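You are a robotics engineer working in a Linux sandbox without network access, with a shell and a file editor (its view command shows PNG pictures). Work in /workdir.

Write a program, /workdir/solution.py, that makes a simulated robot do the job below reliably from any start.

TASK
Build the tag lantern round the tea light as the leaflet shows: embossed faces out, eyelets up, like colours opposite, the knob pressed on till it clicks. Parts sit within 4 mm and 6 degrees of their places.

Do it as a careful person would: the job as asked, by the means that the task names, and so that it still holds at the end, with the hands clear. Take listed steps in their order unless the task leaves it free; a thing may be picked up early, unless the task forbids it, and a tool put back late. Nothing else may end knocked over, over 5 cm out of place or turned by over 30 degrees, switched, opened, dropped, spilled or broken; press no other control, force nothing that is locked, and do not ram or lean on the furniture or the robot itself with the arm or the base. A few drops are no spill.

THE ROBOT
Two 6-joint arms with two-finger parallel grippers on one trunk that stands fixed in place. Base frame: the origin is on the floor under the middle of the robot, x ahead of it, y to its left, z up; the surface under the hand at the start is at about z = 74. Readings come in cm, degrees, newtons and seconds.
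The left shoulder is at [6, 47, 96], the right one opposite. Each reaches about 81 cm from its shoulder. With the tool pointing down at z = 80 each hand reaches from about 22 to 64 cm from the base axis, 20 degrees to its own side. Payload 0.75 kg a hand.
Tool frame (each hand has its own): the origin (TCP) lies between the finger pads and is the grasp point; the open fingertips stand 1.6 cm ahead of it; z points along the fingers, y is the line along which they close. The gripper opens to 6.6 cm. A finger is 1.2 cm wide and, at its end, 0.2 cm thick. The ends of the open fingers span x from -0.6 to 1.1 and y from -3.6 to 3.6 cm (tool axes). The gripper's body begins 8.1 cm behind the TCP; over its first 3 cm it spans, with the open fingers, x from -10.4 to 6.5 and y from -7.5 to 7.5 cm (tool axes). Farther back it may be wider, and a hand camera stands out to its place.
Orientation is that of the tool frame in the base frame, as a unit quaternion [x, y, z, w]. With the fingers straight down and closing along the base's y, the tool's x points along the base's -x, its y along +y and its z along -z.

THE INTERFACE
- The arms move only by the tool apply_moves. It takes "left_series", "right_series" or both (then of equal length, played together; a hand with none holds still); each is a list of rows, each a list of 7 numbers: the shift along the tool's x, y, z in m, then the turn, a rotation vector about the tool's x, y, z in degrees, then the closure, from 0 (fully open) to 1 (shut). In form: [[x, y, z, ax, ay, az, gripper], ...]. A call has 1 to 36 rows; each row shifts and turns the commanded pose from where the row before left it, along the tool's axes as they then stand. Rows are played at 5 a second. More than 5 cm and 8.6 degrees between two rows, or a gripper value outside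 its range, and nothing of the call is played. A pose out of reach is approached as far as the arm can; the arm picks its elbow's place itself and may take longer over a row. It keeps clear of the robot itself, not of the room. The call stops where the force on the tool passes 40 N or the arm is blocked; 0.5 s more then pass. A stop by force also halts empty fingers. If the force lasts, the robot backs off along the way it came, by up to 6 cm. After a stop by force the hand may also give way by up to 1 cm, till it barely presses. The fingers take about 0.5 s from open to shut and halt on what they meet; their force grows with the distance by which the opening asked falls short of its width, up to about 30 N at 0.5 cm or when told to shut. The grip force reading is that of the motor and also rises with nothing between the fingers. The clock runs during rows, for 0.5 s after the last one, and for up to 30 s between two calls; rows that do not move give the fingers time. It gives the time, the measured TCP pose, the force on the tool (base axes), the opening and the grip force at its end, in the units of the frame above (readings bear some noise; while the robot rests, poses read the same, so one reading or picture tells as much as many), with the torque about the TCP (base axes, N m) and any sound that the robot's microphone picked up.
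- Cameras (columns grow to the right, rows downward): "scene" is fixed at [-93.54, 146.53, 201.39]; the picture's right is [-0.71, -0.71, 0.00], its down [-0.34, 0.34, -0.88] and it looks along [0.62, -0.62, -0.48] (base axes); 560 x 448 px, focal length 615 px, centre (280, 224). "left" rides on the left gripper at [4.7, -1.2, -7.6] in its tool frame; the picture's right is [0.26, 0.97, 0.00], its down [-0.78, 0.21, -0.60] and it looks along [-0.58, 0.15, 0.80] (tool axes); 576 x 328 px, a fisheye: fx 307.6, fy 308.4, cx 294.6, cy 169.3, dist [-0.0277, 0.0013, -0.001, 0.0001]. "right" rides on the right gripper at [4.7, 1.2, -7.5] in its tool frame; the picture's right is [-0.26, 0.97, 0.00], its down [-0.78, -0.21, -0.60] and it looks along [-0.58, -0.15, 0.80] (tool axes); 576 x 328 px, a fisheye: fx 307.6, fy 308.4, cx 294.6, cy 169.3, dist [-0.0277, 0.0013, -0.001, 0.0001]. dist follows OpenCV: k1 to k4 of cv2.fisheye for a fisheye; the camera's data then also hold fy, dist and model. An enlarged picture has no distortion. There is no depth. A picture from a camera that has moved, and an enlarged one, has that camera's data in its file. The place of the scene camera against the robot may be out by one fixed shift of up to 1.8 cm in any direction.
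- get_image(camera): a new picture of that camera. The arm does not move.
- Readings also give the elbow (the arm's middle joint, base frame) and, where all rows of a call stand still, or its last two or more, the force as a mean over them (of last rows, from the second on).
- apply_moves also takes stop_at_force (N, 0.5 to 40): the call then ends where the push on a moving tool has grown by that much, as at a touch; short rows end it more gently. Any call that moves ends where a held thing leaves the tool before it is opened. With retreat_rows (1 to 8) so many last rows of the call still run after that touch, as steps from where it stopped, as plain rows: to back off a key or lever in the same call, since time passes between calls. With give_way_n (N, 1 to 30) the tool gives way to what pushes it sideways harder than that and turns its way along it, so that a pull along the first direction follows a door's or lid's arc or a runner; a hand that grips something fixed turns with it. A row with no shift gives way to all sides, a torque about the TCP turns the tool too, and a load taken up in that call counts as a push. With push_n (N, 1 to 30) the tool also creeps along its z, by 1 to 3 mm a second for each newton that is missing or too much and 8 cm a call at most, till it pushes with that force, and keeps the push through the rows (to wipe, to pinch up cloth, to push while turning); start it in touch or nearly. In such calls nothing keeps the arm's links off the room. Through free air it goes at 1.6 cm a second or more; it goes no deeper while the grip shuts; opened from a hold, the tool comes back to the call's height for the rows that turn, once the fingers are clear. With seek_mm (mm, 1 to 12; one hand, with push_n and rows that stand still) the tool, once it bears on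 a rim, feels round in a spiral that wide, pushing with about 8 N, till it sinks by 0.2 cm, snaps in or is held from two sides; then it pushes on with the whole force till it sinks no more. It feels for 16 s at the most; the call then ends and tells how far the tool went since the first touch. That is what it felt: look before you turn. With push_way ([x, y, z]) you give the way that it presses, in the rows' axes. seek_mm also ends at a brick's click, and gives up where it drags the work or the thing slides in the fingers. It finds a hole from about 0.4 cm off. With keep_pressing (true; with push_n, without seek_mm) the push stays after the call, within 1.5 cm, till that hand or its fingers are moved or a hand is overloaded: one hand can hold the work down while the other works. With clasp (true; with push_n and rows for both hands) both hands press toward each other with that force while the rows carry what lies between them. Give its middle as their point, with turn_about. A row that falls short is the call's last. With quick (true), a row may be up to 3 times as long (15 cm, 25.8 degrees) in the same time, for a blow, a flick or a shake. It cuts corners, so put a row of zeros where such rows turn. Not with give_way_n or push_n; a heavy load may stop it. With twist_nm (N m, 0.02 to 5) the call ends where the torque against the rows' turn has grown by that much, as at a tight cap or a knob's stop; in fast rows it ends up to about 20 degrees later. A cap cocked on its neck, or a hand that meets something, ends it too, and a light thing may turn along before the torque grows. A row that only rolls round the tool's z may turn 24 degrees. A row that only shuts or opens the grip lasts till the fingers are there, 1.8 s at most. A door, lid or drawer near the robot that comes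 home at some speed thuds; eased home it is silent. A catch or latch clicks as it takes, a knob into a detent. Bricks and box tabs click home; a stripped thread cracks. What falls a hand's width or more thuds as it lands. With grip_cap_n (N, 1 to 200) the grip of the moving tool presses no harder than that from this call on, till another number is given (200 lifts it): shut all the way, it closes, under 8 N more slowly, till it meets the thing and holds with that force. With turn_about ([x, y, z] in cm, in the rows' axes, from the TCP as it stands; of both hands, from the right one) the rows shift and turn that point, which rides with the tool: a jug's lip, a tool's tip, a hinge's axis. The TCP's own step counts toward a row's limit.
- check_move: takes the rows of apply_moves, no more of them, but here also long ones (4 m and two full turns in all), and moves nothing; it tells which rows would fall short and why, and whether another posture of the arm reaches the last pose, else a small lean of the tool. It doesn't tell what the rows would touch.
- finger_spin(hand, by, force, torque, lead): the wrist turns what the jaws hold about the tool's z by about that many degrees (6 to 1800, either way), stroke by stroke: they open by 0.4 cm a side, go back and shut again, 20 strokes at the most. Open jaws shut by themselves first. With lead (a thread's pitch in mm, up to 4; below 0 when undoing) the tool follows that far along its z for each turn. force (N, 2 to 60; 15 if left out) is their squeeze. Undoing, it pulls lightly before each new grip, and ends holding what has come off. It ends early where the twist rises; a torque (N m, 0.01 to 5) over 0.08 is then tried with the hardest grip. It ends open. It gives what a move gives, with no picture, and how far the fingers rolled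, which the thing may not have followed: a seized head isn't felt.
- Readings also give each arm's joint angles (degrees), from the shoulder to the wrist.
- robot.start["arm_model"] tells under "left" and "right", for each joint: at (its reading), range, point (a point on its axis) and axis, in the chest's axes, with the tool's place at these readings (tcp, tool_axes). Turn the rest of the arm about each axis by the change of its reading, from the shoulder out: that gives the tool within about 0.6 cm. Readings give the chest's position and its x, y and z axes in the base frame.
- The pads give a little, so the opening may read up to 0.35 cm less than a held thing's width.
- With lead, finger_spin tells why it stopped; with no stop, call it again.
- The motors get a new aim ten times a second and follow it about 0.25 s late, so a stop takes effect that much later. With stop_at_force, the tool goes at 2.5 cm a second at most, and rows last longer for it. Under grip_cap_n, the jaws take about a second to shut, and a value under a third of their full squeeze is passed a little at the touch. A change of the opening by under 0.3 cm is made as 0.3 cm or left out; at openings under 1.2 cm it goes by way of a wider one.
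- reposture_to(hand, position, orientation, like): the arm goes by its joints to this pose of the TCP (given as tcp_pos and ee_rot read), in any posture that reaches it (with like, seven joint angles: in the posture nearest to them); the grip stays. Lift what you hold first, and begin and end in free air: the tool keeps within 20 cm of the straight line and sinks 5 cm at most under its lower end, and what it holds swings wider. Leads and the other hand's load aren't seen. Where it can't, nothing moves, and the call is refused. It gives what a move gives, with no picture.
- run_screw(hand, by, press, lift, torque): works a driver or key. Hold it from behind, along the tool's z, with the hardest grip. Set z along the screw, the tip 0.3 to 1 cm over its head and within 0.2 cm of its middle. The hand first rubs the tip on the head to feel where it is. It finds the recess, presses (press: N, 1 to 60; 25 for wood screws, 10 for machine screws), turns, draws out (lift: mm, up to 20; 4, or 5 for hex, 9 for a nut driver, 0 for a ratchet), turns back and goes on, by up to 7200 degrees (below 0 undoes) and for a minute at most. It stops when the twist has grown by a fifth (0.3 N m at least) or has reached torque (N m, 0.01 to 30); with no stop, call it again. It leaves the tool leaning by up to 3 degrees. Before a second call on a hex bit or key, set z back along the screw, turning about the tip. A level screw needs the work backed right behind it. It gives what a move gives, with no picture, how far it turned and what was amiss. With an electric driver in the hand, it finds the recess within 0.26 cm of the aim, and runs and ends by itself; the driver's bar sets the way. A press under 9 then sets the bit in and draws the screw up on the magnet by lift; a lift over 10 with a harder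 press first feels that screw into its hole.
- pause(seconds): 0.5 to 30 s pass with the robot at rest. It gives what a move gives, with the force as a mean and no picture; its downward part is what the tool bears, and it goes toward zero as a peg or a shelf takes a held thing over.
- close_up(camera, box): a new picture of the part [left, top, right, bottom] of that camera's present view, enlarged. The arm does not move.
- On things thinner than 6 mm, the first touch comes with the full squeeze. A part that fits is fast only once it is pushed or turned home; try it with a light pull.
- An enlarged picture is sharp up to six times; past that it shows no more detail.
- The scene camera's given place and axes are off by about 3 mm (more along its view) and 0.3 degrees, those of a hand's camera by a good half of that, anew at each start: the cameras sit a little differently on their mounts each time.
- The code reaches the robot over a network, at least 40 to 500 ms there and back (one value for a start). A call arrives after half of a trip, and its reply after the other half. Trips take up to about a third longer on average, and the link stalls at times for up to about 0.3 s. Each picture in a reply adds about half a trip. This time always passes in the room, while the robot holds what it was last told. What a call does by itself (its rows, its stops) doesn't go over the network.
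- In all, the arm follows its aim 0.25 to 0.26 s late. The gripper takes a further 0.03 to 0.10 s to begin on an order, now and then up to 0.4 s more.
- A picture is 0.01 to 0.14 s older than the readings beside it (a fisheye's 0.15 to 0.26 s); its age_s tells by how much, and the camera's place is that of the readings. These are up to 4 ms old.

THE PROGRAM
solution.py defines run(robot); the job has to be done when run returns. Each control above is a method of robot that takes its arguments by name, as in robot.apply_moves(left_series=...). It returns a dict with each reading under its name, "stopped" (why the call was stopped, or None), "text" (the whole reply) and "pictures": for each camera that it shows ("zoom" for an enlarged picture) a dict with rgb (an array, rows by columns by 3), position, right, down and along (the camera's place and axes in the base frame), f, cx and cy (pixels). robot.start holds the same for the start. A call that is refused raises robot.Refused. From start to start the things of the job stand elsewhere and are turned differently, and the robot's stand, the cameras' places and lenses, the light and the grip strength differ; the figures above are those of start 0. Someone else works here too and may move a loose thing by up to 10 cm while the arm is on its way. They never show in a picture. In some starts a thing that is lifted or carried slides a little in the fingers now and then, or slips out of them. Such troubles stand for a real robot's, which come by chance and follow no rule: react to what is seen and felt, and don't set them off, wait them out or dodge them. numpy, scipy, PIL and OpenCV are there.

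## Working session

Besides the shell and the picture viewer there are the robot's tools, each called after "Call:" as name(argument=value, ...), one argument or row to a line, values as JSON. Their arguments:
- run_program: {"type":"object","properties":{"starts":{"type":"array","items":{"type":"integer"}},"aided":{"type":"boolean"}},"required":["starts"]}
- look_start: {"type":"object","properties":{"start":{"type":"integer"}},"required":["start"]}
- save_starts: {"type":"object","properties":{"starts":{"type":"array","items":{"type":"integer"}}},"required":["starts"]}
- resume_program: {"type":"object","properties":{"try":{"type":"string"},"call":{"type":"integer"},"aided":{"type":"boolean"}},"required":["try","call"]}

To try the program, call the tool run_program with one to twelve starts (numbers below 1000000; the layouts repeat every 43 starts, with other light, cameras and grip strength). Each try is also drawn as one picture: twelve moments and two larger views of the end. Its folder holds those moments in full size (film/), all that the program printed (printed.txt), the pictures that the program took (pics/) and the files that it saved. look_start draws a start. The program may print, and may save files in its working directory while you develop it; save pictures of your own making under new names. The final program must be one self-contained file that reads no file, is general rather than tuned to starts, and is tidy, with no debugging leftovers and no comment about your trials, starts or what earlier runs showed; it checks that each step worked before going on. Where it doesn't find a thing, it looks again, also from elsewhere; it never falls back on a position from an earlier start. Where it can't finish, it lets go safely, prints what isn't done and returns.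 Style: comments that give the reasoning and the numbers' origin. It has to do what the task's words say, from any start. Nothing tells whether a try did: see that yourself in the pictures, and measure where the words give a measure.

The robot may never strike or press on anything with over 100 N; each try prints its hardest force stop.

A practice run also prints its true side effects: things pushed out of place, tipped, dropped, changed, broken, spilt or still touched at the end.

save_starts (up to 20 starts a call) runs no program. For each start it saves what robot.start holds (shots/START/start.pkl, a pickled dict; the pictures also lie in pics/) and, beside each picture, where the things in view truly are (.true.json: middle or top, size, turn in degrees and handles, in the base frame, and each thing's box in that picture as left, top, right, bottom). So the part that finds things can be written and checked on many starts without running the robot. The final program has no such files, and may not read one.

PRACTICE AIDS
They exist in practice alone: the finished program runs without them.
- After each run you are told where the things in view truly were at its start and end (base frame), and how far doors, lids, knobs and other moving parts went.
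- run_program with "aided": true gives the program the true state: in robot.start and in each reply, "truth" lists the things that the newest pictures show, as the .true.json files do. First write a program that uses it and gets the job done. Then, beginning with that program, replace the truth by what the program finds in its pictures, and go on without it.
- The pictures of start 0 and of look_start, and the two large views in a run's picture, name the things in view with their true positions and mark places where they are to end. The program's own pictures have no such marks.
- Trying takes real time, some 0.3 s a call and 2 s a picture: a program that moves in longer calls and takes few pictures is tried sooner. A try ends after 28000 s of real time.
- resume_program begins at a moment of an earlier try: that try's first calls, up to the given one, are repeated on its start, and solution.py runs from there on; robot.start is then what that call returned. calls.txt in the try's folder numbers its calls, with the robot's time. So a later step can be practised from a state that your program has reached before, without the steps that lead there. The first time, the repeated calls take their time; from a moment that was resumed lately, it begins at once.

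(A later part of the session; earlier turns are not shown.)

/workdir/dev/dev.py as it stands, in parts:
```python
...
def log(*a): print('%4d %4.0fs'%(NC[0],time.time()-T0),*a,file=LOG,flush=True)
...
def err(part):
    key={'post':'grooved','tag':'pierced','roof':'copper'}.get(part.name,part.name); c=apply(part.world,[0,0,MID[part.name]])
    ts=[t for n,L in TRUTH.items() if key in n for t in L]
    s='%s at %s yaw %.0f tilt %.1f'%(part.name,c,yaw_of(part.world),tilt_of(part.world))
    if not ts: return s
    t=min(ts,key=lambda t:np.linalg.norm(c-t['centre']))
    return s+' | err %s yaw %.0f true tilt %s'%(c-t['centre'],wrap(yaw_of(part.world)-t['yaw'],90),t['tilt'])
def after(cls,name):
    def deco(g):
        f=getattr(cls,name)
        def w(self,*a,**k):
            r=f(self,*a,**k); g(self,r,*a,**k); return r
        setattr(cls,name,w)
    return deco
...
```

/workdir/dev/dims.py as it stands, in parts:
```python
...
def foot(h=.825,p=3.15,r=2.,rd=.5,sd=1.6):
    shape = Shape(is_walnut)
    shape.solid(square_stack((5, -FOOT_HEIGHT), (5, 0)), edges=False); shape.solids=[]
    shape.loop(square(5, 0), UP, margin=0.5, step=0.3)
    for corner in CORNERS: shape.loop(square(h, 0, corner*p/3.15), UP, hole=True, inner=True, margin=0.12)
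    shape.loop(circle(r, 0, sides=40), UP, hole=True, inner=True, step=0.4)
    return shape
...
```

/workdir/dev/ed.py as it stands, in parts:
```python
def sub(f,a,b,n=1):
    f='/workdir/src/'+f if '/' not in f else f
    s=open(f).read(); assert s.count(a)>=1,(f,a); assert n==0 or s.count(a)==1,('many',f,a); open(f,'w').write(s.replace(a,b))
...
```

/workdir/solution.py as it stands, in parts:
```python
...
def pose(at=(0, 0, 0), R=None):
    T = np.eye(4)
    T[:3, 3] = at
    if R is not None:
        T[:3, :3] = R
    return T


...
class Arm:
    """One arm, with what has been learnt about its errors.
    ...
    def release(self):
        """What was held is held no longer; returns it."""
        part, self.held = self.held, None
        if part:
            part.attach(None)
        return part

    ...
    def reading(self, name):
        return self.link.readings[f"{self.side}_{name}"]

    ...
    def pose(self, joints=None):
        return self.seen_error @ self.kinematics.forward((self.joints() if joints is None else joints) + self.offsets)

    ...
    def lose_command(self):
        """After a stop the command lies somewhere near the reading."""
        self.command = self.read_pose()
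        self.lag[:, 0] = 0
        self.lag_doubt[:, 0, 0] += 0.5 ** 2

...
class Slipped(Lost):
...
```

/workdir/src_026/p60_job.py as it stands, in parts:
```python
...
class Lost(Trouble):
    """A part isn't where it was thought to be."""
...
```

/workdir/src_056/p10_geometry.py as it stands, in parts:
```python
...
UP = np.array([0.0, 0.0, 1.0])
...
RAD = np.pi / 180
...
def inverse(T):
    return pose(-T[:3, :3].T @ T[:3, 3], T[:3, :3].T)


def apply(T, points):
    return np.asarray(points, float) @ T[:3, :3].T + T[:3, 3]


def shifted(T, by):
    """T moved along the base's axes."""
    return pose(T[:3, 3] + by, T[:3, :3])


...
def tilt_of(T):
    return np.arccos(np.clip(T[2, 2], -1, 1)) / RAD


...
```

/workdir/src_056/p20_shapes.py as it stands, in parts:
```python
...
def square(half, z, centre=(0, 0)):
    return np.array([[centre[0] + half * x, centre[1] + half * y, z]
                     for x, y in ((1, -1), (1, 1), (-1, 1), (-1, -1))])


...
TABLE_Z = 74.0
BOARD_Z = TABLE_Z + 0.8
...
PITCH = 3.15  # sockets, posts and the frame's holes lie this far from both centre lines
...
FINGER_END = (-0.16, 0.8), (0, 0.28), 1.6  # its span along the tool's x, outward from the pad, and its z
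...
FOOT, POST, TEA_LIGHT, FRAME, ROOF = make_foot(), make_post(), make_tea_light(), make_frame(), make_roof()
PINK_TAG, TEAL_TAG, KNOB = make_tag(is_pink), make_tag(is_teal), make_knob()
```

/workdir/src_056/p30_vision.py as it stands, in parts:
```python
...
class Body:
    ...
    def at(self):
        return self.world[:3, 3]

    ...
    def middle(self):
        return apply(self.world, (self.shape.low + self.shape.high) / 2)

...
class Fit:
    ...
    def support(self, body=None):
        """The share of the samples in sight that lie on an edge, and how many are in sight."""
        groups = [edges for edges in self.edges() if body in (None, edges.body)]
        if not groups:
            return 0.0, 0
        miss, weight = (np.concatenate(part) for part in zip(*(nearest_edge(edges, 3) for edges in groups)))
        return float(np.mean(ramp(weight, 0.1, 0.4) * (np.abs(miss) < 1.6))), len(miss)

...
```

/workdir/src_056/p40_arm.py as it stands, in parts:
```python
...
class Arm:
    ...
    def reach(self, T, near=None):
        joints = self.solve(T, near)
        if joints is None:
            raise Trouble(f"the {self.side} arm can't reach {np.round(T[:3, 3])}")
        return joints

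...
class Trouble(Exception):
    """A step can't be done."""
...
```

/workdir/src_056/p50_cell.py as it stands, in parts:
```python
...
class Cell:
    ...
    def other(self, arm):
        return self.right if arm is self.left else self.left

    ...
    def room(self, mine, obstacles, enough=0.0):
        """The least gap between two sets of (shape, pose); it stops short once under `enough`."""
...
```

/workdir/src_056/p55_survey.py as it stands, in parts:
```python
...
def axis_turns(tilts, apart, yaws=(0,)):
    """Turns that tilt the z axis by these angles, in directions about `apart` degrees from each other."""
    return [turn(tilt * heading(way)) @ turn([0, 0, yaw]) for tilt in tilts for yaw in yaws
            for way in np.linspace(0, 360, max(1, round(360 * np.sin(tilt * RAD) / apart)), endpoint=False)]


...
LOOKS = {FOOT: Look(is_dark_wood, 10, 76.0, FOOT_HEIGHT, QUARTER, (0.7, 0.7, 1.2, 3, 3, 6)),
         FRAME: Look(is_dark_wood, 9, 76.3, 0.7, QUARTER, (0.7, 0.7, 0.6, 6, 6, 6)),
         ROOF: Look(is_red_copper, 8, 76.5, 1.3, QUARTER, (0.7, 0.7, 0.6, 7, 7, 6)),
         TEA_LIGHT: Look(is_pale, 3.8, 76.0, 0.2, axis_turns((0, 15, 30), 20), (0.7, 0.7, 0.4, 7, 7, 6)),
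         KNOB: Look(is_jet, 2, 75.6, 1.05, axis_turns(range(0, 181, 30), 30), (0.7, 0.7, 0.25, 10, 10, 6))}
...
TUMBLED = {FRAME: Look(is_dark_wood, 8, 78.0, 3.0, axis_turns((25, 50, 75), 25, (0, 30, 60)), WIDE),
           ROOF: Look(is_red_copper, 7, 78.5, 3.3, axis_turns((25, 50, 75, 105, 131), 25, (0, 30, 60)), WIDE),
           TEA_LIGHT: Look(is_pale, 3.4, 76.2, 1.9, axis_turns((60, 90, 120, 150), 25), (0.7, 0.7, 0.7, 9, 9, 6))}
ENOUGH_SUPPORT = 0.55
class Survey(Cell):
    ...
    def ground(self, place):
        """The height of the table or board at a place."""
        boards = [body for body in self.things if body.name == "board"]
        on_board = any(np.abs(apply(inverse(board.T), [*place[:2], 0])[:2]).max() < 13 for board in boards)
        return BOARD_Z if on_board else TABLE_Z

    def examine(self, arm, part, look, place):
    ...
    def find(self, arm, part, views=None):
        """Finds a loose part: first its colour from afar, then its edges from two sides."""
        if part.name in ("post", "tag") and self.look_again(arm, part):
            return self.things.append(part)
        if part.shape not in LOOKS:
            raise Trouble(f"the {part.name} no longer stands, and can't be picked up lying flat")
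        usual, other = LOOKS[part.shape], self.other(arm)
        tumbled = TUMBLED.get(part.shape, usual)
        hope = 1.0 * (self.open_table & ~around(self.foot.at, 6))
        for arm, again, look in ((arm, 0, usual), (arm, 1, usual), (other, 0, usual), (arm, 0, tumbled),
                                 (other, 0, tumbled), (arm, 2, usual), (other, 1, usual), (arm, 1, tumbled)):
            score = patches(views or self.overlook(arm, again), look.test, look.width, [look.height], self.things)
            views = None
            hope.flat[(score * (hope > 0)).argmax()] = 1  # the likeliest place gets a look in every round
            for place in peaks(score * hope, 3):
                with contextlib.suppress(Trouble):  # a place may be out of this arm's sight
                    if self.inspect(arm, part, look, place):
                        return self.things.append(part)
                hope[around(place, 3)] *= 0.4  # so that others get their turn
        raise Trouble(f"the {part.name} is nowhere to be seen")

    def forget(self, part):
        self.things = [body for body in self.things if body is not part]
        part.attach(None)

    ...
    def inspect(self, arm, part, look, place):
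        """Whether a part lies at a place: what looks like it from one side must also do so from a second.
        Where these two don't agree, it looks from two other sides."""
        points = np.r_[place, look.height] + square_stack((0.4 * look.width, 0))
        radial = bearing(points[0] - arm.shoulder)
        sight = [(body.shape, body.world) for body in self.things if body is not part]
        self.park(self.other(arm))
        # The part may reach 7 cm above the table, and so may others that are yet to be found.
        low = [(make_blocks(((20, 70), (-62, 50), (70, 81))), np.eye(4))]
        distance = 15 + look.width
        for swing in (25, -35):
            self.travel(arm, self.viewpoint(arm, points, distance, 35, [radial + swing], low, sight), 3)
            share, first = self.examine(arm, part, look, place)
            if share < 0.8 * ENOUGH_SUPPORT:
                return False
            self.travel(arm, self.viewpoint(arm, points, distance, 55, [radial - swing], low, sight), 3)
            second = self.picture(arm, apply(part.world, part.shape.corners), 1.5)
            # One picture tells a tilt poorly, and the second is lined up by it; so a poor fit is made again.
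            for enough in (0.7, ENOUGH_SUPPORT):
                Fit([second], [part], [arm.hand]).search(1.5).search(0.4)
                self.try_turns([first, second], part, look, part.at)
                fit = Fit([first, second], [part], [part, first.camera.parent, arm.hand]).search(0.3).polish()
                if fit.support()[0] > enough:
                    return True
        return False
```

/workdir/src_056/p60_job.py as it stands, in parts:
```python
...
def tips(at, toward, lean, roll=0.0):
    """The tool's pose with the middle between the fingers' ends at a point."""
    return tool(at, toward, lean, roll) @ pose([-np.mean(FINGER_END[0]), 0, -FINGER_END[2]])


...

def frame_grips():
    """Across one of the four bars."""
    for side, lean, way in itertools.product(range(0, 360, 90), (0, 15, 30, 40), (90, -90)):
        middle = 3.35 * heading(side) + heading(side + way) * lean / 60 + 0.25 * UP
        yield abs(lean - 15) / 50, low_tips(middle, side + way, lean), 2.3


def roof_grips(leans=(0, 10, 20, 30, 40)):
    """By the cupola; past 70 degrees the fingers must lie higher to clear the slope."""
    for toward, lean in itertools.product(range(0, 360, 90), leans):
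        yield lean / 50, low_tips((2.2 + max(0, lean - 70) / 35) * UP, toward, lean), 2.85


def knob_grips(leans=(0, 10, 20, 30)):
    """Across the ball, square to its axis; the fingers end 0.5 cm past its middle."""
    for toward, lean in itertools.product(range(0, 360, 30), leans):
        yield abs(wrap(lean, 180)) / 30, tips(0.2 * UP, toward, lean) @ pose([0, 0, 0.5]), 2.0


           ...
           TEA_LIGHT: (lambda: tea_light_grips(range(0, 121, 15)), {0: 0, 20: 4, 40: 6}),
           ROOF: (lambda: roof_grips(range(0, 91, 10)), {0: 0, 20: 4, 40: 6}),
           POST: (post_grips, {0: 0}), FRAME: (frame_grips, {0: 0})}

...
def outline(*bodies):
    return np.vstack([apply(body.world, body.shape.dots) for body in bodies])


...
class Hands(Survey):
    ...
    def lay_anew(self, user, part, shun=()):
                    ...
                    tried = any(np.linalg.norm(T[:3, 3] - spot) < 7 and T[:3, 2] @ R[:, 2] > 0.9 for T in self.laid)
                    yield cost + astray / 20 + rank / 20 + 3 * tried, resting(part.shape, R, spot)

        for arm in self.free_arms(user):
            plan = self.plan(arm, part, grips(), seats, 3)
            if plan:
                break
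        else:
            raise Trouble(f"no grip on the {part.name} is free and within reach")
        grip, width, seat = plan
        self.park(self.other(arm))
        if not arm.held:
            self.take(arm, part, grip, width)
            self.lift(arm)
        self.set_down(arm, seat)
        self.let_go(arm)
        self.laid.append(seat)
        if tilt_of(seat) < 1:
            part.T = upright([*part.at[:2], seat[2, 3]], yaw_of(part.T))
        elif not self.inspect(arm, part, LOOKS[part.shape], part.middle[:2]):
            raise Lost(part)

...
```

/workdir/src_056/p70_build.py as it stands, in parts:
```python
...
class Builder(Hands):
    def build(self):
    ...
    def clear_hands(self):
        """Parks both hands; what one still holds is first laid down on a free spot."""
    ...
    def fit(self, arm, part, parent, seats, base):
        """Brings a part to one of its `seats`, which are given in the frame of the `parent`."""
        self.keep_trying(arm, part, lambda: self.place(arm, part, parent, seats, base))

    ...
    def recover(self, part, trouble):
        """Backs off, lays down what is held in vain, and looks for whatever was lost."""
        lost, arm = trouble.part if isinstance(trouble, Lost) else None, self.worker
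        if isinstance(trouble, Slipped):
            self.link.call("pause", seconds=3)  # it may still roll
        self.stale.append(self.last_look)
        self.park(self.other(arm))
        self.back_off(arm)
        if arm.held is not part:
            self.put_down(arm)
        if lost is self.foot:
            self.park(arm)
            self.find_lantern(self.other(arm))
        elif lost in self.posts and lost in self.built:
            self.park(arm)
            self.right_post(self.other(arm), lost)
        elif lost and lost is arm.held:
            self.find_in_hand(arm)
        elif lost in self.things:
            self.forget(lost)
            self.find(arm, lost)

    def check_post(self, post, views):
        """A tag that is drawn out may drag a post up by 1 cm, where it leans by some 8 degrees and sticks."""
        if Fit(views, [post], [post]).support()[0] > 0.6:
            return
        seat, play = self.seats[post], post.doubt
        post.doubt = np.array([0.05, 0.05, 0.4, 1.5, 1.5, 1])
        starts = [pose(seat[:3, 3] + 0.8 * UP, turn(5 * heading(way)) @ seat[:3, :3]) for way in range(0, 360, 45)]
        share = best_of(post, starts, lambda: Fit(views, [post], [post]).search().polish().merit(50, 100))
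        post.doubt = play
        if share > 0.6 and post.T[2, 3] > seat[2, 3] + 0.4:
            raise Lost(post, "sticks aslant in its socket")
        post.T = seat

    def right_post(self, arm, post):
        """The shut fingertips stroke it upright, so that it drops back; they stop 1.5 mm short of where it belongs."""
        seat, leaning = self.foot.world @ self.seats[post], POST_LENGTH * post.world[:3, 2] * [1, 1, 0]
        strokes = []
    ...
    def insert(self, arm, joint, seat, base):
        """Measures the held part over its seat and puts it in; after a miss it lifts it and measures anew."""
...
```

```bash
cd /workdir/dev && cat > /tmp/e1.py <<'EOF'
from ed import *
sub('p55_survey.py','''        on_board = any(np.abs(apply(inverse(board.T), [*place[:2], 0])[:2]).max() < 13 for board in boards)
        return BOARD_Z if on_board else TABLE_Z
''','''        under = [board for board in boards if np.abs(apply(inverse(board.T), [*place[:2], BOARD_Z])).max() < 13]
        return under[0].at[2] if under else TABLE_Z

    def lay_on_ground(self, part):
        """Heights are found to some 3 mm, and a part that seemed sunk in the ground would leave the fingers no
        room. A corner that seems deeper than that lies beside a board."""
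        depths = np.array([self.ground(corner) - corner[2] for corner in apply(part.world, part.shape.corners)])
        part.T = shifted(part.T, depths[depths < 0.5].max(initial=0) * UP)
''')
sub('p55_survey.py','''                if fit.support()[0] > enough:
                    return True
''','''                if fit.support()[0] > enough:
                    self.lay_on_ground(part)
                    return True
''')
sub('p55_survey.py','''axis_turns((60, 90, 120, 150), 25), (0.7, 0.7, 0.7, 9, 9, 6))}''','''axis_turns((60, 90, 120, 150), 25), (0.7, 0.7, 0.7, 9, 9, 6)),
           KNOB: LOOKS[KNOB]}''')
sub('p55_survey.py','''        usual, other = LOOKS[part.shape], self.other(arm)
        tumbled = TUMBLED.get(part.shape, usual)
''','''        usual, tumbled, other = LOOKS[part.shape], TUMBLED[part.shape], self.other(arm)
''')
sub('p60_job.py','''def frame_grips():
    """Across one of the four bars."""
    for side, lean, way in itertools.product(range(0, 360, 90), (0, 15, 30, 40), (90, -90)):''','''def frame_grips(leans=(0, 15, 30, 40)):
    """Across one of the four bars."""
    for side, lean, way in itertools.product(range(0, 360, 90), leans, (90, -90)):''')
sub('p60_job.py','''def knob_grips(''','''def fallen_roof_grips():
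    """By the cupola, or by the spigot if the roof lies upside down with the cupola out of reach."""
    yield from roof_grips(range(0, 91, 10))
    for toward, lean in itertools.product(range(0, 360, 90), range(130, 231, 25)):
        yield 0, tips(-(0.2 + np.ptp(FINGER_END[0]) / 2 * abs(np.sin(lean * RAD))) * UP, toward, lean), 4.2


def knob_grips(''')
sub('p60_job.py','''           ROOF: (lambda: roof_grips(range(0, 91, 10)), {0: 0, 20: 4, 40: 6}),
           POST: (post_grips, {0: 0}), FRAME: (frame_grips, {0: 0})}''','''           ROOF: (fallen_roof_grips, {0: 0, 20: 4, 40: 6, 131: 9}),
           FRAME: (lambda: frame_grips(range(0, 51, 10)), {0: 0}),
           POST: (post_grips, {0: 0})}''')
sub('p60_job.py','''            raise Trouble(f"no grip on the {part.name} is free and within reach")
        grip, width, seat = plan''','''            raise Lost(part, "offers no grip that is free and within reach")
        grip, width, seat = plan''')
sub('p60_job.py','''        elif not self.inspect(arm, part, LOOKS[part.shape], part.middle[:2]):''','''        elif not self.inspect(arm, part, (TUMBLED if tilt_of(seat) > 45 else LOOKS)[part.shape], part.middle[:2]):''')
sub('p70_build.py','''            self.forget(lost)
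            self.find(arm, lost)
''','''            self.forget(lost)
            if not self.find_on_lantern(arm, lost):
                self.find(arm, lost)

    def find_on_lantern(self, arm, part):
        """Whether a part that was lost over the lantern lies on top of it; its middle is then inside the posts."""
        if part.shape not in (TEA_LIGHT, FRAME, ROOF) or np.linalg.norm((part.at - self.foot.at)[:2]) > 8:
            return False
        rise = outline(*self.built)[:, 2].max() - TABLE_Z
        places = apply(self.foot.T, [[0, 0, 0], *square(PITCH / 2, 0)])[:, :2]
        for look, place in itertools.product((LOOKS[part.shape], TUMBLED[part.shape]), places):
            # Its origin is looked for as high as on the bare table, where it lies 0.4 cm lower than on the rests.
            raised = look._replace(height=look.height + rise - 1, origin=look.origin + rise - 0.4)
            with contextlib.suppress(Trouble):
                if self.inspect(arm, part, raised, place):
                    self.things.append(part)
                    return True
        return False
''')
EOF
python /tmp/e1.py 2>&1 || PYTHONPATH=/workdir/dev python /tmp/e1.py; python -c "import dev" && rm -f log.txt moves.txt; diff -r ../src ../src_056 | grep -c '^[<>]'
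```

```text
Traceback (most recent call last):
  File "/tmp/e1.py", line 1, in <module>
    from ed import *
ModuleNotFoundError: No module named 'ed'
55
```

```bash
cd /workdir/dev && cat > /tmp/e2.py <<'EOF'
from ed import *
sub('p70_build.py','''        rise = outline(*self.built)[:, 2].max() - TABLE_Z
''','''        rise = outline(*self.built)[:, 2].max() - 0.7 - TABLE_Z  # it may lie between the pins, or in a hollow
''')
sub('p70_build.py','''            # Its origin is looked for as high as on the bare table, where it lies 0.4 cm lower than on the rests.
            raised = look._replace(height=look.height + rise - 1, origin=look.origin + rise - 0.4)
''','''            raised = look._replace(height=look.height + rise, origin=look.origin + rise)
''')
EOF
PYTHONPATH=. python /tmp/e2.py; cat > drop.py <<'EOF'
import sys; sys.path.insert(0,'/workdir/dev')
from dev import *
import dev
LEFT={'tea light':1,'frame':2,'roof':2}; RNG=[None]; CELL=[None]
_play=Arm.play
def play(self,rows):
    names=[f.name for f in traceback.extract_stack()]
    if self.held and LEFT.get(self.held.name) and 'insert' in names and 'travel' in names and len(rows)>8:
        LEFT[self.held.name]-=1
        u=RNG[0].random(); k=int((len(rows)-1)*min(1,(u*1.25)**.7))
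        rows=[list(r) for r in rows[:k+2]]+[[0]*7]*0
        self.closure=float(np.clip(1-(self.reading('opening')+2.2)/6.55,0,1))
        for r in rows[k:]: r[6]=self.closure
        rows.append([0]*6+[self.closure]); part=self.held; self.held=None
        _play(self,rows); self.lose_command(); self.held=part
        log('#### DROP',part.name,'%.2f'%u,self.pose()[:3,3]); raise Slipped(self.release())
    return _play(self,rows)
Arm.play=play
@after(Builder,'find_on_lantern')
def _(self,r,arm,part):
    if r: log('#### ON LANTERN',err(part))
@after(Survey,'find')
def _(self,r,arm,part,*a):
    if len(self.built)>1 or not a: log('#### FOUND',err(part))
def run(robot):
    try:
        RNG[0]=np.random.default_rng(int(abs(robot.start['pictures']['left']['rgb'].sum())))
        c=Builder(robot); c.build(); c.clear_hands(); log('ALL DONE')
    except Exception: log(traceback.format_exc())
EOF
python -c "import drop" && rm -f log.txt moves.txt; cp drop.py ../solution.py
```

```text
(no output)
```

Call:
run_program(
  starts=[620,621,622,623,624,625,626,627],
  aided=true,
)

```text
start 620: the program ran to its end; ended at 1386 s after 642 calls; force stops 1, the hardest at 41 N; side effects: none; picture: runs/059_start620/film.png
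truly, at the start (base frame, cm): lantern foot middle [46.9, 0.3, 75.1], turned 99.0 degrees; battery tea light middle [58.4, 35.3, 76.3], turned -61.0 degrees; grooved post middle [57.3, 30.1, 81.5], turned -103.0 degrees; grooved post middle [56.0, 24.3, 81.5], turned -103.0 degrees; grooved post middle [54.6, 18.4, 81.5], turned -103.0 degrees; grooved post middle [53.2, 12.6, 81.5], turned -103.0 degrees; pink pierced tag middle [48.5, -22.1, 80.2], turned -82.0 degrees; teal pierced tag middle [50.0, -33.0, 80.2], turned -82.0 degrees; pink pierced tag middle [55.9, -32.2, 80.2], turned -82.0 degrees; teal pierced tag middle [54.5, -21.3, 80.2], turned -82.0 degrees; lantern top frame middle [41.1, 28.4, 75.8], turned -35.0 degrees; copper roof middle [35.9, -41.8, 77.4], turned 94.0 degrees; roof knob middle [42.3, -35.2, 75.9], turned 56.0 degrees; lantern tag board middle [45.3, -28.1, 75.5], turned -82.0 degrees; lantern post board middle [47.0, 23.3, 75.1], turned -103.0 degrees
truly, at the end (base frame, cm): lantern foot middle [35.2, -4.8, 75.1], turned 100.0 degrees; battery tea light middle [38.5, 17.6, 76.1], turned -83.0 degrees; grooved post middle [57.4, 30.1, 81.5], turned -103.0 degrees; grooved post middle [56.0, 24.3, 81.5], turned -103.0 degrees; grooved post middle [54.6, 18.4, 81.5], turned -103.0 degrees; grooved post middle [53.2, 12.6, 81.5], turned -103.0 degrees; pink pierced tag middle [48.5, -22.1, 80.2], turned -82.0 degrees; teal pierced tag middle [50.0, -33.0, 80.2], turned -82.0 degrees; pink pierced tag middle [55.9, -32.2, 80.2], turned -82.0 degrees; teal pierced tag middle [54.5, -21.3, 80.2], turned -82.0 degrees; lantern top frame middle [41.1, 28.4, 75.8], turned -35.0 degrees; copper roof middle [35.9, -41.8, 77.4], turned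 94.0 degrees; roof knob middle [42.3, -35.2, 75.9], turned 56.0 degrees; lantern post board middle [47.0, 23.3, 75.1], turned -103.0 degrees; lantern tag board middle [45.3, -28.1, 75.5], turned -82.0 degrees
tea light: the tea light has slipped out of the fingers; trying again
tea light: the tea light has slipped out of the fingers; trying again
tea light: the tea light offers no grip that is free and within reach; trying again
tea light: the tea light isn't where it should be; trying again
tea light: the tea light isn't where it should be; trying again
tea light: the tea light isn't where it should be; trying again
tea light: the tea light isn't where it should be; trying again
tea light: the tea light isn't where it should be; trying again
tea light: the left arm was held up on its way (stopped in row 9 (left hand): the force on the tool passed its limit at 41 N (the readings are from after the stop); the commanded pose is now the measured one); trying again
tea light: the tea light isn't where it should be; trying again

start 621: the program ran to its end; ended at 1684 s after 990 calls; force stops 0; side effects: none; picture: runs/059_start621/film.png
truly, at the start (base frame, cm): lantern foot middle [48.5, -0.1, 75.1], turned 7.0 degrees; battery tea light middle [45.2, 25.5, 76.6], turned 0.0 degrees; grooved post middle [56.9, 35.0, 81.5], turned -93.0 degrees; grooved post middle [56.6, 29.0, 81.5], turned -93.0 degrees; grooved post middle [56.2, 23.0, 81.5], turned -93.0 degrees; grooved post middle [55.9, 17.0, 81.5], turned -93.0 degrees; pink pierced tag middle [49.5, -21.6, 80.2], turned -91.0 degrees; teal pierced tag middle [49.3, -32.6, 80.2], turned -91.0 degrees; pink pierced tag middle [55.3, -32.7, 80.2], turned -91.0 degrees; teal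 pierced tag middle [55.5, -21.7, 80.2], turned -91.0 degrees; lantern top frame middle [43.4, 36.8, 76.1], turned -122.0 degrees; copper roof middle [30.9, -36.4, 77.2], turned 127.0 degrees; roof knob middle [40.6, -29.4, 75.9], turned -114.0 degrees; lantern tag board middle [45.4, -27.0, 75.5], turned -91.0 degrees; lantern post board middle [47.9, 26.4, 75.1], turned -93.0 degrees
truly, at the end (base frame, cm): lantern foot middle [35.2, -5.8, 75.1], turned 11.0 degrees; grooved post middle [31.5, -3.3, 81.3], turned -169.0 degrees; grooved post middle [37.7, -2.1, 81.3], turned -169.0 degrees; grooved post middle [32.7, -9.5, 81.3], turned -169.0 degrees; grooved post middle [38.9, -8.3, 81.3], turned -169.0 degrees; teal pierced tag middle [35.8, -8.9, 81.6], turned 11.0 degrees; pink pierced tag middle [32.1, -6.4, 81.6], turned -79.0 degrees; teal pierced tag middle [34.6, -2.7, 81.6], turned -169.0 degrees; lantern top frame middle [35.2, -5.8, 87.7], turned -79.0 degrees; copper roof middle [35.3, -5.7, 90.0], turned 101.0 degrees; roof knob middle [35.3, -5.7, 92.9], turned -102.0 degrees; lantern tag board middle [45.4, -27.0, 75.5], turned -91.0 degrees; lantern post board middle [47.2, 26.2, 75.1], turned -93.0 degrees
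tea light: the tea light has slipped out of the fingers; trying again
tea light: the tea light offers no grip that is free and within reach; trying again
frame: the frame has slipped out of the fingers; trying again
roof: the roof has slipped out of the fingers; trying again
roof: the roof has slipped out of the fingers; trying again

start 622: the program ran to its end; ended at 1966 s after 909 calls; force stops 0; side effects: none; picture: runs/059_start622/film.png
truly, at the start (base frame, cm): lantern foot middle [45.1, -3.3, 75.1], turned -25.0 degrees; battery tea light middle [53.5, 10.2, 76.6], turned 106.0 degrees; grooved post middle [62.8, 28.5, 81.5], turned -102.0 degrees; grooved post middle [61.5, 22.6, 81.5], turned -102.0 degrees; grooved post middle [60.2, 16.8, 81.5], turned -102.0 degrees; grooved post middle [58.9, 10.9, 81.5], turned -102.0 degrees; pink pierced tag middle [54.0, -28.0, 80.2], turned -90.0 degrees; teal pierced tag middle [54.0, -39.0, 80.2], turned -90.0 degrees; pink pierced tag middle [60.0, -39.0, 80.2], turned -90.0 degrees; teal pierced tag middle [60.0, -28.0, 80.2], turned -90.0 degrees; lantern top frame middle [50.2, 22.3, 75.9], turned -125.0 degrees; copper roof middle [35.3, -45.3, 77.1], turned 97.0 degrees; roof knob middle [45.1, -37.4, 75.9], turned 5.0 degrees; lantern tag board middle [50.0, -33.5, 75.5], turned -90.0 degrees; inking leaflet middle [73.1, 86.0, 85.3], turned -90.0 degrees
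truly, at the end (base frame, cm): lantern foot middle [37.4, -6.9, 75.1], turned 9.0 degrees; grooved post middle [33.8, -4.3, 81.3], turned -171.0 degrees; grooved post middle [40.0, -3.3, 81.3], turned -170.0 degrees; grooved post middle [34.8, -10.5, 81.3], turned -170.0 degrees; grooved post middle [41.0, -9.5, 81.3], turned -170.0 degrees; teal pierced tag middle [37.9, -10.0, 81.6], turned 9.0 degrees; pink pierced tag middle [34.3, -7.5, 81.6], turned -81.0 degrees; teal pierced tag middle [36.9, -3.8, 81.6], turned -170.0 degrees; lantern top frame middle [37.4, -6.9, 87.7], turned 99.0 degrees; copper roof middle [37.5, -7.0, 90.0], turned 99.0 degrees; roof knob middle [37.5, -7.0, 92.9], turned 30.0 degrees; lantern tag board middle [49.9, -33.5, 75.5], turned -90.0 degrees; lantern post board middle [52.4, 21.4, 75.1], turned -103.0 degrees
tea light: the tea light has slipped out of the fingers; trying again
frame: the frame has slipped out of the fingers; trying again
roof: the roof has slipped out of the fingers; trying again
roof: the roof has slipped out of the fingers; trying again

start 623: the program ran to its end; ended at 1674 s after 905 calls; force stops 0; side effects: none; picture: runs/059_start623/film.png
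truly, at the start (base frame, cm): lantern foot middle [45.7, -6.9, 75.1], turned 159.0 degrees; battery tea light middle [45.9, 23.5, 76.6], turned -82.0 degrees; grooved post middle [54.9, 34.9, 81.5], turned -86.0 degrees; grooved post middle [55.3, 28.9, 81.5], turned -86.0 degrees; grooved post middle [55.8, 22.9, 81.5], turned -86.0 degrees; grooved post middle [56.2, 16.9, 81.5], turned -86.0 degrees; pink pierced tag middle [49.0, -23.0, 80.2], turned -90.0 degrees; teal pierced tag middle [49.0, -34.0, 80.2], turned -90.0 degrees; pink pierced tag middle [55.0, -34.0, 80.2], turned -90.0 degrees; teal pierced tag middle [55.0, -23.0, 80.2], turned -90.0 degrees; lantern top frame middle [40.6, 34.8, 76.1], turned -21.0 degrees; copper roof middle [31.5, -42.8, 77.1], turned 80.0 degrees; roof knob middle [39.7, -30.8, 75.9], turned -98.0 degrees; lantern tag board middle [45.0, -28.5, 75.5], turned -90.0 degrees; inking leaflet middle [68.1, 91.0, 85.3], turned -90.0 degrees
truly, at the end (base frame, cm): lantern foot middle [35.2, -6.3, 75.1], turned -170.0 degrees; grooved post middle [31.5, -3.8, 81.3], turned -170.0 degrees; grooved post middle [37.7, -2.6, 81.3], turned -170.0 degrees; grooved post middle [32.6, -10.0, 81.3], turned -169.0 degrees; grooved post middle [38.9, -8.9, 81.3], turned -170.0 degrees; pink pierced tag middle [38.3, -5.8, 81.6], turned 100.0 degrees; teal pierced tag middle [35.8, -9.4, 81.6], turned 10.0 degrees; pink pierced tag middle [32.1, -6.9, 81.6], turned -79.0 degrees; teal pierced tag middle [34.7, -3.3, 81.6], turned -169.0 degrees; lantern top frame middle [35.2, -6.4, 87.7], turned -79.0 degrees; copper roof middle [35.3, -6.4, 90.0], turned -169.0 degrees; roof knob middle [35.3, -6.4, 92.9], turned -87.0 degrees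; lantern tag board middle [44.7, -28.5, 75.5], turned -90.0 degrees; lantern post board middle [46.5, 25.2, 75.1], turned -86.0 degrees
tea light: the tea light has slipped out of the fingers; trying again
frame: the frame has slipped out of the fingers; trying again
frame: the frame has slipped out of the fingers; trying again
frame: the frame has slipped out of the fingers; trying again
roof: the roof has slipped out of the fingers; trying again
roof: the roof has slipped out of the fingers; trying again

start 624: the program ran to its end; ended at 1846 s after 1119 calls; force stops 0; side effects: none; picture: runs/059_start624/film.png
truly, at the start (base frame, cm): lantern foot middle [52.9, -1.3, 75.1], turned -114.0 degrees; battery tea light middle [45.3, 13.5, 76.6], turned -29.0 degrees; grooved post middle [53.7, 32.9, 81.5], turned -87.0 degrees; grooved post middle [54.0, 26.9, 81.5], turned -87.0 degrees; grooved post middle [54.4, 20.9, 81.5], turned -87.0 degrees; grooved post middle [54.7, 14.9, 81.5], turned -87.0 degrees; pink pierced tag middle [48.3, -20.3, 80.2], turned -84.0 degrees; teal pierced tag middle [49.5, -31.3, 80.2], turned -84.0 degrees; pink pierced tag middle [55.5, -30.6, 80.2], turned -84.0 degrees; teal pierced tag middle [54.3, -19.7, 80.2], turned -84.0 degrees; lantern top frame middle [45.7, 28.9, 76.0], turned -176.0 degrees; copper roof middle [32.9, -33.9, 77.4], turned 179.0 degrees; roof knob middle [51.4, -37.8, 75.9], turned -142.0 degrees; lantern tag board middle [44.9, -26.2, 75.5], turned -84.0 degrees; lantern post board middle [45.7, 23.4, 75.1], turned -87.0 degrees; lantern leaflet middle [75.4, 7.4, 87.3], turned -103.0 degrees
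truly, at the end (base frame, cm): lantern foot middle [34.6, -7.3, 75.1], turned -80.0 degrees; grooved post middle [30.9, -4.6, 81.3], turned -170.0 degrees; grooved post middle [37.1, -3.5, 81.3], turned -170.0 degrees; grooved post middle [32.0, -11.0, 81.3], turned -170.0 degrees; grooved post middle [38.2, -9.9, 81.3], turned -170.0 degrees; pink pierced tag middle [35.1, -10.4, 81.6], turned 10.0 degrees; pink pierced tag middle [34.0, -4.0, 81.6], turned -170.0 degrees; teal pierced tag middle [31.4, -7.8, 81.6], turned -81.0 degrees; lantern top frame middle [34.6, -6.8, 88.1], turned 100.0 degrees; copper roof middle [34.5, -6.6, 90.4], turned -169.0 degrees; roof knob middle [34.5, -6.3, 93.3], turned -94.0 degrees; lantern tag board middle [44.8, -26.3, 75.5], turned -84.0 degrees; lantern post board middle [45.2, 23.4, 75.1], turned -87.0 degrees
tea light: the tea light has slipped out of the fingers; trying again
frame: the frame has slipped out of the fingers; trying again
roof: the roof has slipped out of the fingers; trying again
roof: the roof has slipped out of the fingers; trying again
roof: the roof has slipped out of the fingers; trying again

start 625: the program ran to its end; ended at 2318 s after 1167 calls; force stops 0; side effects: none; picture: runs/059_start625/film.png
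truly, at the start (base frame, cm): lantern foot middle [46.7, -1.9, 75.1], turned 5.0 degrees; battery tea light middle [53.5, 13.7, 76.3], turned 42.0 degrees; grooved post middle [52.0, 33.1, 81.5], turned -102.0 degrees; grooved post middle [50.7, 27.2, 81.5], turned -102.0 degrees; grooved post middle [49.5, 21.4, 81.5], turned -102.0 degrees; grooved post middle [48.2, 15.5, 81.5], turned -102.0 degrees; pink pierced tag middle [44.0, -23.0, 80.2], turned -90.0 degrees; teal pierced tag middle [44.0, -34.0, 80.2], turned -90.0 degrees; pink pierced tag middle [50.0, -34.0, 80.2], turned -90.0 degrees; teal pierced tag middle [50.0, -23.0, 80.2], turned -90.0 degrees; lantern top frame middle [38.0, 38.0, 76.0], turned 91.0 degrees; copper roof middle [30.8, -16.6, 77.4], turned -6.0 degrees; roof knob middle [44.7, -45.9, 75.1], turned 115.0 degrees; lantern tag board middle [40.0, -28.5, 75.5], turned -90.0 degrees; lantern post board middle [41.8, 26.1, 75.1], turned -102.0 degrees; lantern leaflet middle [71.1, -1.9, 87.3], turned -87.0 degrees
truly, at the end (base frame, cm): lantern foot middle [34.1, -7.4, 75.1], turned 8.0 degrees; grooved post middle [30.5, -4.7, 81.3], turned -82.0 degrees; grooved post middle [36.8, -3.8, 81.3], turned -172.0 degrees; grooved post middle [31.5, -11.0, 81.3], turned -172.0 degrees; grooved post middle [37.8, -10.1, 81.3], turned -82.0 degrees; pink pierced tag middle [34.6, -10.5, 81.6], turned 9.0 degrees; pink pierced tag middle [33.7, -4.3, 81.6], turned -172.0 degrees; teal pierced tag middle [31.0, -7.9, 81.6], turned -81.0 degrees; lantern top frame middle [34.2, -7.4, 87.7], turned -171.0 degrees; copper roof middle [34.1, -7.5, 90.0], turned -81.0 degrees; roof knob middle [34.1, -7.5, 92.9], turned 140.0 degrees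; lantern tag board middle [39.9, -28.5, 75.5], turned -90.0 degrees; lantern post board middle [41.2, 26.1, 75.1], turned -103.0 degrees
tea light: the tea light has slipped out of the fingers; trying again
frame: the frame has slipped out of the fingers; trying again
frame: the frame has slipped out of the fingers; trying again
roof: the roof isn't where it should be; trying again
roof: the roof has slipped out of the fingers; trying again

start 626: the program ran to its end; ended at 1109 s after 516 calls; force stops 0; side effects: lantern light is still touched; picture: runs/059_start626/film.png
truly, at the start (base frame, cm): lantern foot middle [53.0, -3.6, 75.1], turned -58.0 degrees; battery tea light middle [44.2, 11.2, 76.6], turned -148.0 degrees; grooved post middle [61.0, 29.2, 81.5], turned -85.0 degrees; grooved post middle [61.5, 23.2, 81.5], turned -85.0 degrees; grooved post middle [62.0, 17.2, 81.5], turned -85.0 degrees; grooved post middle [62.5, 11.3, 81.5], turned -85.0 degrees; pink pierced tag middle [51.9, -27.6, 80.2], turned -76.0 degrees; teal pierced tag middle [54.6, -38.3, 80.2], turned -76.0 degrees; pink pierced tag middle [60.4, -36.8, 80.2], turned -76.0 degrees; teal pierced tag middle [57.8, -26.1, 80.2], turned -76.0 degrees; lantern top frame middle [50.5, 26.7, 76.1], turned -103.0 degrees; copper roof middle [37.3, -25.4, 77.5], turned 131.0 degrees; roof knob middle [47.8, -37.8, 75.9], turned 166.0 degrees; lantern post board middle [53.3, 19.5, 75.1], turned -85.0 degrees; lantern tag board middle [49.4, -33.9, 75.5], turned -76.0 degrees
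truly, at the end (base frame, cm): lantern foot middle [35.2, -3.1, 75.1], turned -85.0 degrees; battery tea light middle [35.1, -3.7, 77.0], turned 21.0 degrees; grooved post middle [61.0, 29.2, 81.5], turned -85.0 degrees; grooved post middle [61.5, 23.2, 81.5], turned -85.0 degrees; grooved post middle [62.0, 17.2, 81.5], turned -85.0 degrees; grooved post middle [62.5, 11.2, 81.5], turned -85.0 degrees; pink pierced tag middle [51.9, -27.6, 80.2], turned -76.0 degrees; teal pierced tag middle [54.6, -38.3, 80.2], turned -76.0 degrees; teal pierced tag middle [57.8, -26.1, 80.2], turned -76.0 degrees; lantern top frame middle [50.5, 26.7, 76.1], turned -103.0 degrees; copper roof middle [37.3, -25.4, 77.5], turned 131.0 degrees; lantern post board middle [53.3, 19.5, 75.1], turned -85.0 degrees; lantern tag board middle [49.4, -33.9, 75.5], turned -76.0 degrees; lantern leaflet middle [80.1, 3.0, 87.3], turned -92.0 degrees
tea light: the tea light has slipped out of the fingers; trying again
tea light: the tea light isn't where it should be; trying again
tea light: the tea light isn't where it should be; trying again
tea light: the foot isn't where it should be; trying again
tea light: the tea light isn't where it should be; trying again
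tea light: the tea light isn't where it should be; trying again
tea light: the tea light isn't where it should be; trying again
tea light: the tea light isn't where it should be; trying again
tea light: the tea light isn't where it should be; trying again

start 627: the program ran to its end; ended at 5164 s after 1996 calls; force stops 0; side effects: none; picture: runs/059_start627/film.png
truly, at the start (base frame, cm): lantern foot middle [53.6, -2.4, 75.1], turned -80.0 degrees; battery tea light middle [33.5, 21.0, 76.4], turned 92.0 degrees; grooved post middle [58.0, 33.3, 81.5], turned -98.0 degrees; grooved post middle [57.1, 27.3, 81.5], turned -98.0 degrees; grooved post middle [56.2, 21.4, 81.5], turned -98.0 degrees; grooved post middle [55.4, 15.4, 81.5], turned -98.0 degrees; pink pierced tag middle [49.0, -23.0, 80.2], turned -90.0 degrees; teal pierced tag middle [49.0, -34.0, 80.2], turned -90.0 degrees; pink pierced tag middle [55.0, -34.0, 80.2], turned -90.0 degrees; teal pierced tag middle [55.0, -23.0, 80.2], turned -90.0 degrees; lantern top frame middle [42.4, 29.9, 76.0], turned -2.0 degrees; copper roof middle [33.2, -25.4, 77.5], turned -170.0 degrees; roof knob middle [51.7, -40.4, 75.9], turned -90.0 degrees; lantern post board middle [48.3, 25.6, 75.1], turned -98.0 degrees; lantern tag board middle [45.0, -28.5, 75.5], turned -90.0 degrees
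truly, at the end (base frame, cm): lantern foot middle [34.9, -7.6, 75.1], turned -82.0 degrees; battery tea light middle [39.9, 16.6, 76.6], turned -18.0 degrees; grooved post middle [58.0, 33.3, 81.5], turned -98.0 degrees; grooved post middle [57.1, 27.3, 81.5], turned -98.0 degrees; grooved post middle [56.2, 21.4, 81.5], turned -98.0 degrees; grooved post middle [55.4, 15.4, 81.5], turned -98.0 degrees; pink pierced tag middle [49.0, -23.0, 80.2], turned -90.0 degrees; teal pierced tag middle [49.0, -34.0, 80.2], turned -90.0 degrees; pink pierced tag middle [55.0, -34.0, 80.2], turned -90.0 degrees; teal pierced tag middle [55.0, -23.0, 80.2], turned -90.0 degrees; lantern top frame middle [42.4, 29.9, 76.0], turned -2.0 degrees; copper roof middle [33.2, -25.4, 77.5], turned -170.0 degrees; roof knob middle [51.7, -40.4, 75.9], turned -90.0 degrees; lantern post board middle [48.3, 25.6, 75.1], turned -98.0 degrees; lantern tag board middle [45.0, -28.5, 75.5], turned -90.0 degrees
tea light: the tea light has slipped out of the fingers; trying again
tea light: the tea light is nowhere to be seen; trying again
tea light: the tea light offers no grip that is free and within reach; trying again
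tea light: the tea light is nowhere to be seen; trying again
tea light: the tea light is nowhere to be seen; trying again
tea light: the tea light isn't where it should be; trying again
tea light: the tea light is nowhere to be seen; trying again
tea light: the tea light isn't where it should be; trying again
tea light: the tea light is nowhere to be seen; trying again
tea light: the tea light offers no grip that is free and within reach; trying again
tea light: the tea light is nowhere to be seen; trying again
```

```bash
cd /workdir && cp solution_056.py solution.py; for s in 620 621 622 623 624 625 626 627; do echo "== $s"; grep "####" runs/059_start$s/log.txt | cut -c1-150 | head -14; done
```

```text
== 620
  87  114s #### DROP tea light 0.20 [57.22 30.49 94.94]
 164  205s #### FOUND tea light at [61.78 55.34 76.66] yaw -9 tilt 44.7 | err [-0.02  1.44  1.36] yaw 42 true tilt 135
 332  451s #### FOUND tea light at [55.86 10.04 76.64] yaw 4 tilt 45.4 | err [  4.66 -29.76   0.74] yaw 10 true tilt 88
 410  537s #### FOUND tea light at [51.47 41.83 75.89] yaw -8 tilt 91.7 | err [ 0.27  2.03 -0.01] yaw -2 true tilt 88
== 621
  88  118s #### DROP tea light 0.60 [36.02 -5.01 81.3 ]
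 210  280s #### FOUND tea light at [37.98 -2.48 75.95] yaw 153 tilt 179.6 | err [-0.12 -0.48 -2.05] yaw -34 true tilt 0
 223  292s #### ON LANTERN tea light at [37.93 -2.24 77.84] yaw -2 tilt 1.3 | err [-0.17 -0.24 -0.16] yaw -9 true tilt 0
 759  920s #### DROP frame 0.71 [35.64 -2.51 93.62]
 768  929s #### ON LANTERN frame at [36.2  -5.68 88.31] yaw 14 tilt 0.2 | err [-0.3  -0.58 -0.19] yaw -0 true tilt 0
 818  988s #### DROP roof 0.02 [ 29.73 -36.63  86.37]
 837 1011s #### FOUND roof at [ 28.52 -36.71  76.58] yaw 37 tilt 0.2 | err [-0.68 -0.41 -0.02] yaw -0 true tilt 0
 849 1022s #### DROP roof 0.04 [ 27.63 -36.69  87.46]
 868 1043s #### FOUND roof at [ 27.77 -37.25  76.59] yaw 44 tilt 0.3 | err [-0.73 -0.35 -0.01] yaw -1 true tilt 0
 921 1114s #### FOUND knob at [ 39.98 -29.96  75.91] yaw -1 tilt 0.6 | err [-0.62 -0.56  0.01] yaw 23 true tilt 0
== 622
  97  133s #### DROP tea light 0.69 [37.59 -6.49 80.85]
 112  148s #### ON LANTERN tea light at [39.73 -5.19 77.91] yaw -0 tilt 0.6 | err [ 0.53 -0.09 -0.09] yaw -5 true tilt 0
 578  784s #### DROP frame 0.63 [35.15 -5.89 96.53]
 587  793s #### ON LANTERN frame at [38.66 -5.09 88.24] yaw 10 tilt 7.8 | err [ 0.56  0.01 -0.06] yaw -1 true tilt 8
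 638  862s #### DROP roof 0.35 [ 42.69 -26.95  93.62]
 705  966s #### FOUND roof at [ 49.9  -32.57  77.45] yaw 13 tilt 152.1 | err [ 0.3  -0.07  0.25] yaw -5 true tilt 152
 762 1070s #### DROP roof 0.53 [ 38.6   -7.04 101.34]
 771 1081s #### ON LANTERN roof at [38.85 -8.04 90.56] yaw 9 tilt 0.3 | err [ 0.45  0.06 -0.24] yaw -0 true tilt 0
 825 1164s #### FOUND knob at [ 40.04 -39.45  76.1 ] yaw -84 tilt 89.9 | err [ 0.24 -0.05  0.3 ] yaw 0 true tilt 90
== 623
  99  127s #### DROP tea light 0.71 [35.44 -5.72 80.5 ]
 111  138s #### ON LANTERN tea light at [36.91 -4.27 77.88] yaw 1 tilt 0.6 | err [ 0.61 -0.37 -0.12] yaw -7 true tilt 0
 578  727s #### DROP frame 0.16 [45.58 20.83 89.37]
 597  746s #### FOUND frame at [42.55 28.08 76.03] yaw 44 tilt 0.2 | err [ 0.45 -0.12 -0.07] yaw -0 true tilt 0
 610  760s #### DROP frame 0.26 [41.58 20.52 92.45]
 628  780s #### FOUND frame at [43.15 20.8  75.71] yaw 37 tilt 4.0 | err [ 0.45 -0.2   0.01] yaw -1 true tilt 4
 655  806s #### FOUND frame at [42.53 21.08 76.1 ] yaw 38 tilt 5.1 | err [ 0.03 -0.12  0.4 ] yaw 0 true tilt 4
 716  879s #### DROP roof 0.38 [ 41.22 -25.34  93.66]
 734  897s #### FOUND roof at [ 39.52 -28.8   78.42] yaw 9 tilt 5.6 | err [ 0.42 -0.2  -0.18] yaw -0 true tilt 6
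 748  911s #### DROP roof 0.72 [35.89 -6.04 94.99]
 758  921s #### ON LANTERN roof at [35.69 -6.58 90.39] yaw 101 tilt 7.2 | err [ 0.49 -0.18 -0.11] yaw -0 true tilt 7
 807  989s #### FOUND knob at [ 39.8  -32.23  75.97] yaw 3 tilt 0.5 | err [ 0.3  -0.23  0.07] yaw 9 true tilt 0
== 624
  92  117s #### DROP tea light 0.53 [35.85 -5.95 81.44]
 207  253s #### FOUND tea light at [40.77  3.85 76.15] yaw -20 tilt 89.9 | err [-0.03  0.25  0.25] yaw 0 true tilt 90
 697  822s #### DROP frame 0.77 [31.66 -7.53 91.85]
 706  832s #### ON LANTERN frame at [35.21 -6.91 88.52] yaw 10 tilt 0.1 | err [0.31 0.19 0.02] yaw -0 true tilt 0
 765  899s #### DROP roof 0.46 [36.23 -9.54 99.92]
 861 1077s #### FOUND roof at [ 37.46 -13.96  78.99] yaw 116 tilt 79.4 | err [ 0.26  0.24 -0.01] yaw 29 true tilt 80
 872 1096s #### DROP roof 0.56 [ 34.23  -8.25 100.95]
 881 1105s #### ON LANTERN roof at [34.05 -8.37 91.18] yaw 83 tilt 6.0 | err [ 0.15  0.03 -0.22] yaw 0 true tilt 6
 900 1123s #### ON LANTERN roof at [33.94 -8.57 91.2 ] yaw -6 tilt 6.3 | err [ 0.14  0.03 -0.2 ] yaw 1 true tilt 6
 990 1261s #### FOUND knob at [ 51.71 -37.59  75.97] yaw -4 tilt 5.8 | err [0.51 0.31 0.07] yaw -42 true tilt 0
== 625
  76  108s #### FOUND knob at [ 45.22 -45.29  75.25] yaw 0 tilt 179.4 | err [0.52 0.61 0.15] yaw -25 true tilt 180
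 139  169s #### DROP tea light 0.36 [39.54 -0.25 83.69]
 198  248s #### FOUND tea light at [34.39 12.32 75.81] yaw 0 tilt 0.3 | err [0.39 0.42 0.01] yaw 31 true tilt 0
 754  986s #### DROP frame 0.21 [39.14 32.73 88.45]
 772 1005s #### FOUND frame at [40.39 34.49 76.06] yaw 78 tilt 0.7 | err [ 0.09  0.79 -0.04] yaw -0 true tilt 0
 787 1018s #### DROP frame 0.44 [37.56 -0.07 96.43]
 864 1353s #### FOUND frame at [43.32  4.82 74.55] yaw 64 tilt 0.5 | err [0.22 0.62 0.05] yaw -0 true tilt 180
 936 1430s #### FOUND roof at [ 38.23 -30.56  77.4 ] yaw 102 tilt 0.3 | err [0.33 0.64 0.  ] yaw -0 true tilt 0
 950 1444s #### DROP roof 0.79 [34.53 -7.09 95.22]
 960 1455s #### ON LANTERN roof at [34.32 -6.78 89.83] yaw 8 tilt 0.8 | err [ 0.22  0.62 -0.17] yaw 0 true tilt 0
1035 1553s #### FOUND knob at [ 45.22 -45.25  75.3 ] yaw 2 tilt 179.1 | err [0.52 0.65 0.2 ] yaw -23 true tilt 180
== 626
  91  117s #### DROP tea light 0.25 [41.63  0.81 80.83]
 167  208s #### FOUND tea light at [43.04  2.01 75.95] yaw 11 tilt 88.7 | err [-0.56  1.71  0.05] yaw 0 true tilt 90
 408  545s #### FOUND tea light at [46.95 15.77 78.18] yaw -1 tilt 0.6 | err [-0.05 -0.13  1.58] yaw -22 true tilt 180
== 627
  87  117s #### DROP tea light 0.39 [38.   -0.53 81.33]
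 456  685s #### FOUND tea light at [ 56.63 -14.16  74.86] yaw 2 tilt 94.0 | err [ 19.13 -15.86  -1.04] yaw -7 true tilt 88
 959 1487s #### FOUND tea light at [ 35.6  -13.41  76.39] yaw 1 tilt 126.9 | err [ -1.9  -15.11   0.49] yaw -8 true tilt 88
1291 1951s #### FOUND tea light at [37.93  2.42 75.91] yaw -79 tilt 89.5 | err [0.43 0.72 0.01] yaw 2 true tilt 88
1696 2536s #### FOUND tea light at [57.8  18.94 75.68] yaw -120 tilt 120.2 | err [20.3  17.24 -0.22] yaw -39 true tilt 88
1972 2896s #### FOUND tea light at [37.85  2.39 75.91] yaw -79 tilt 89.7 | err [0.35 0.69 0.01] yaw 2 true tilt 88
```

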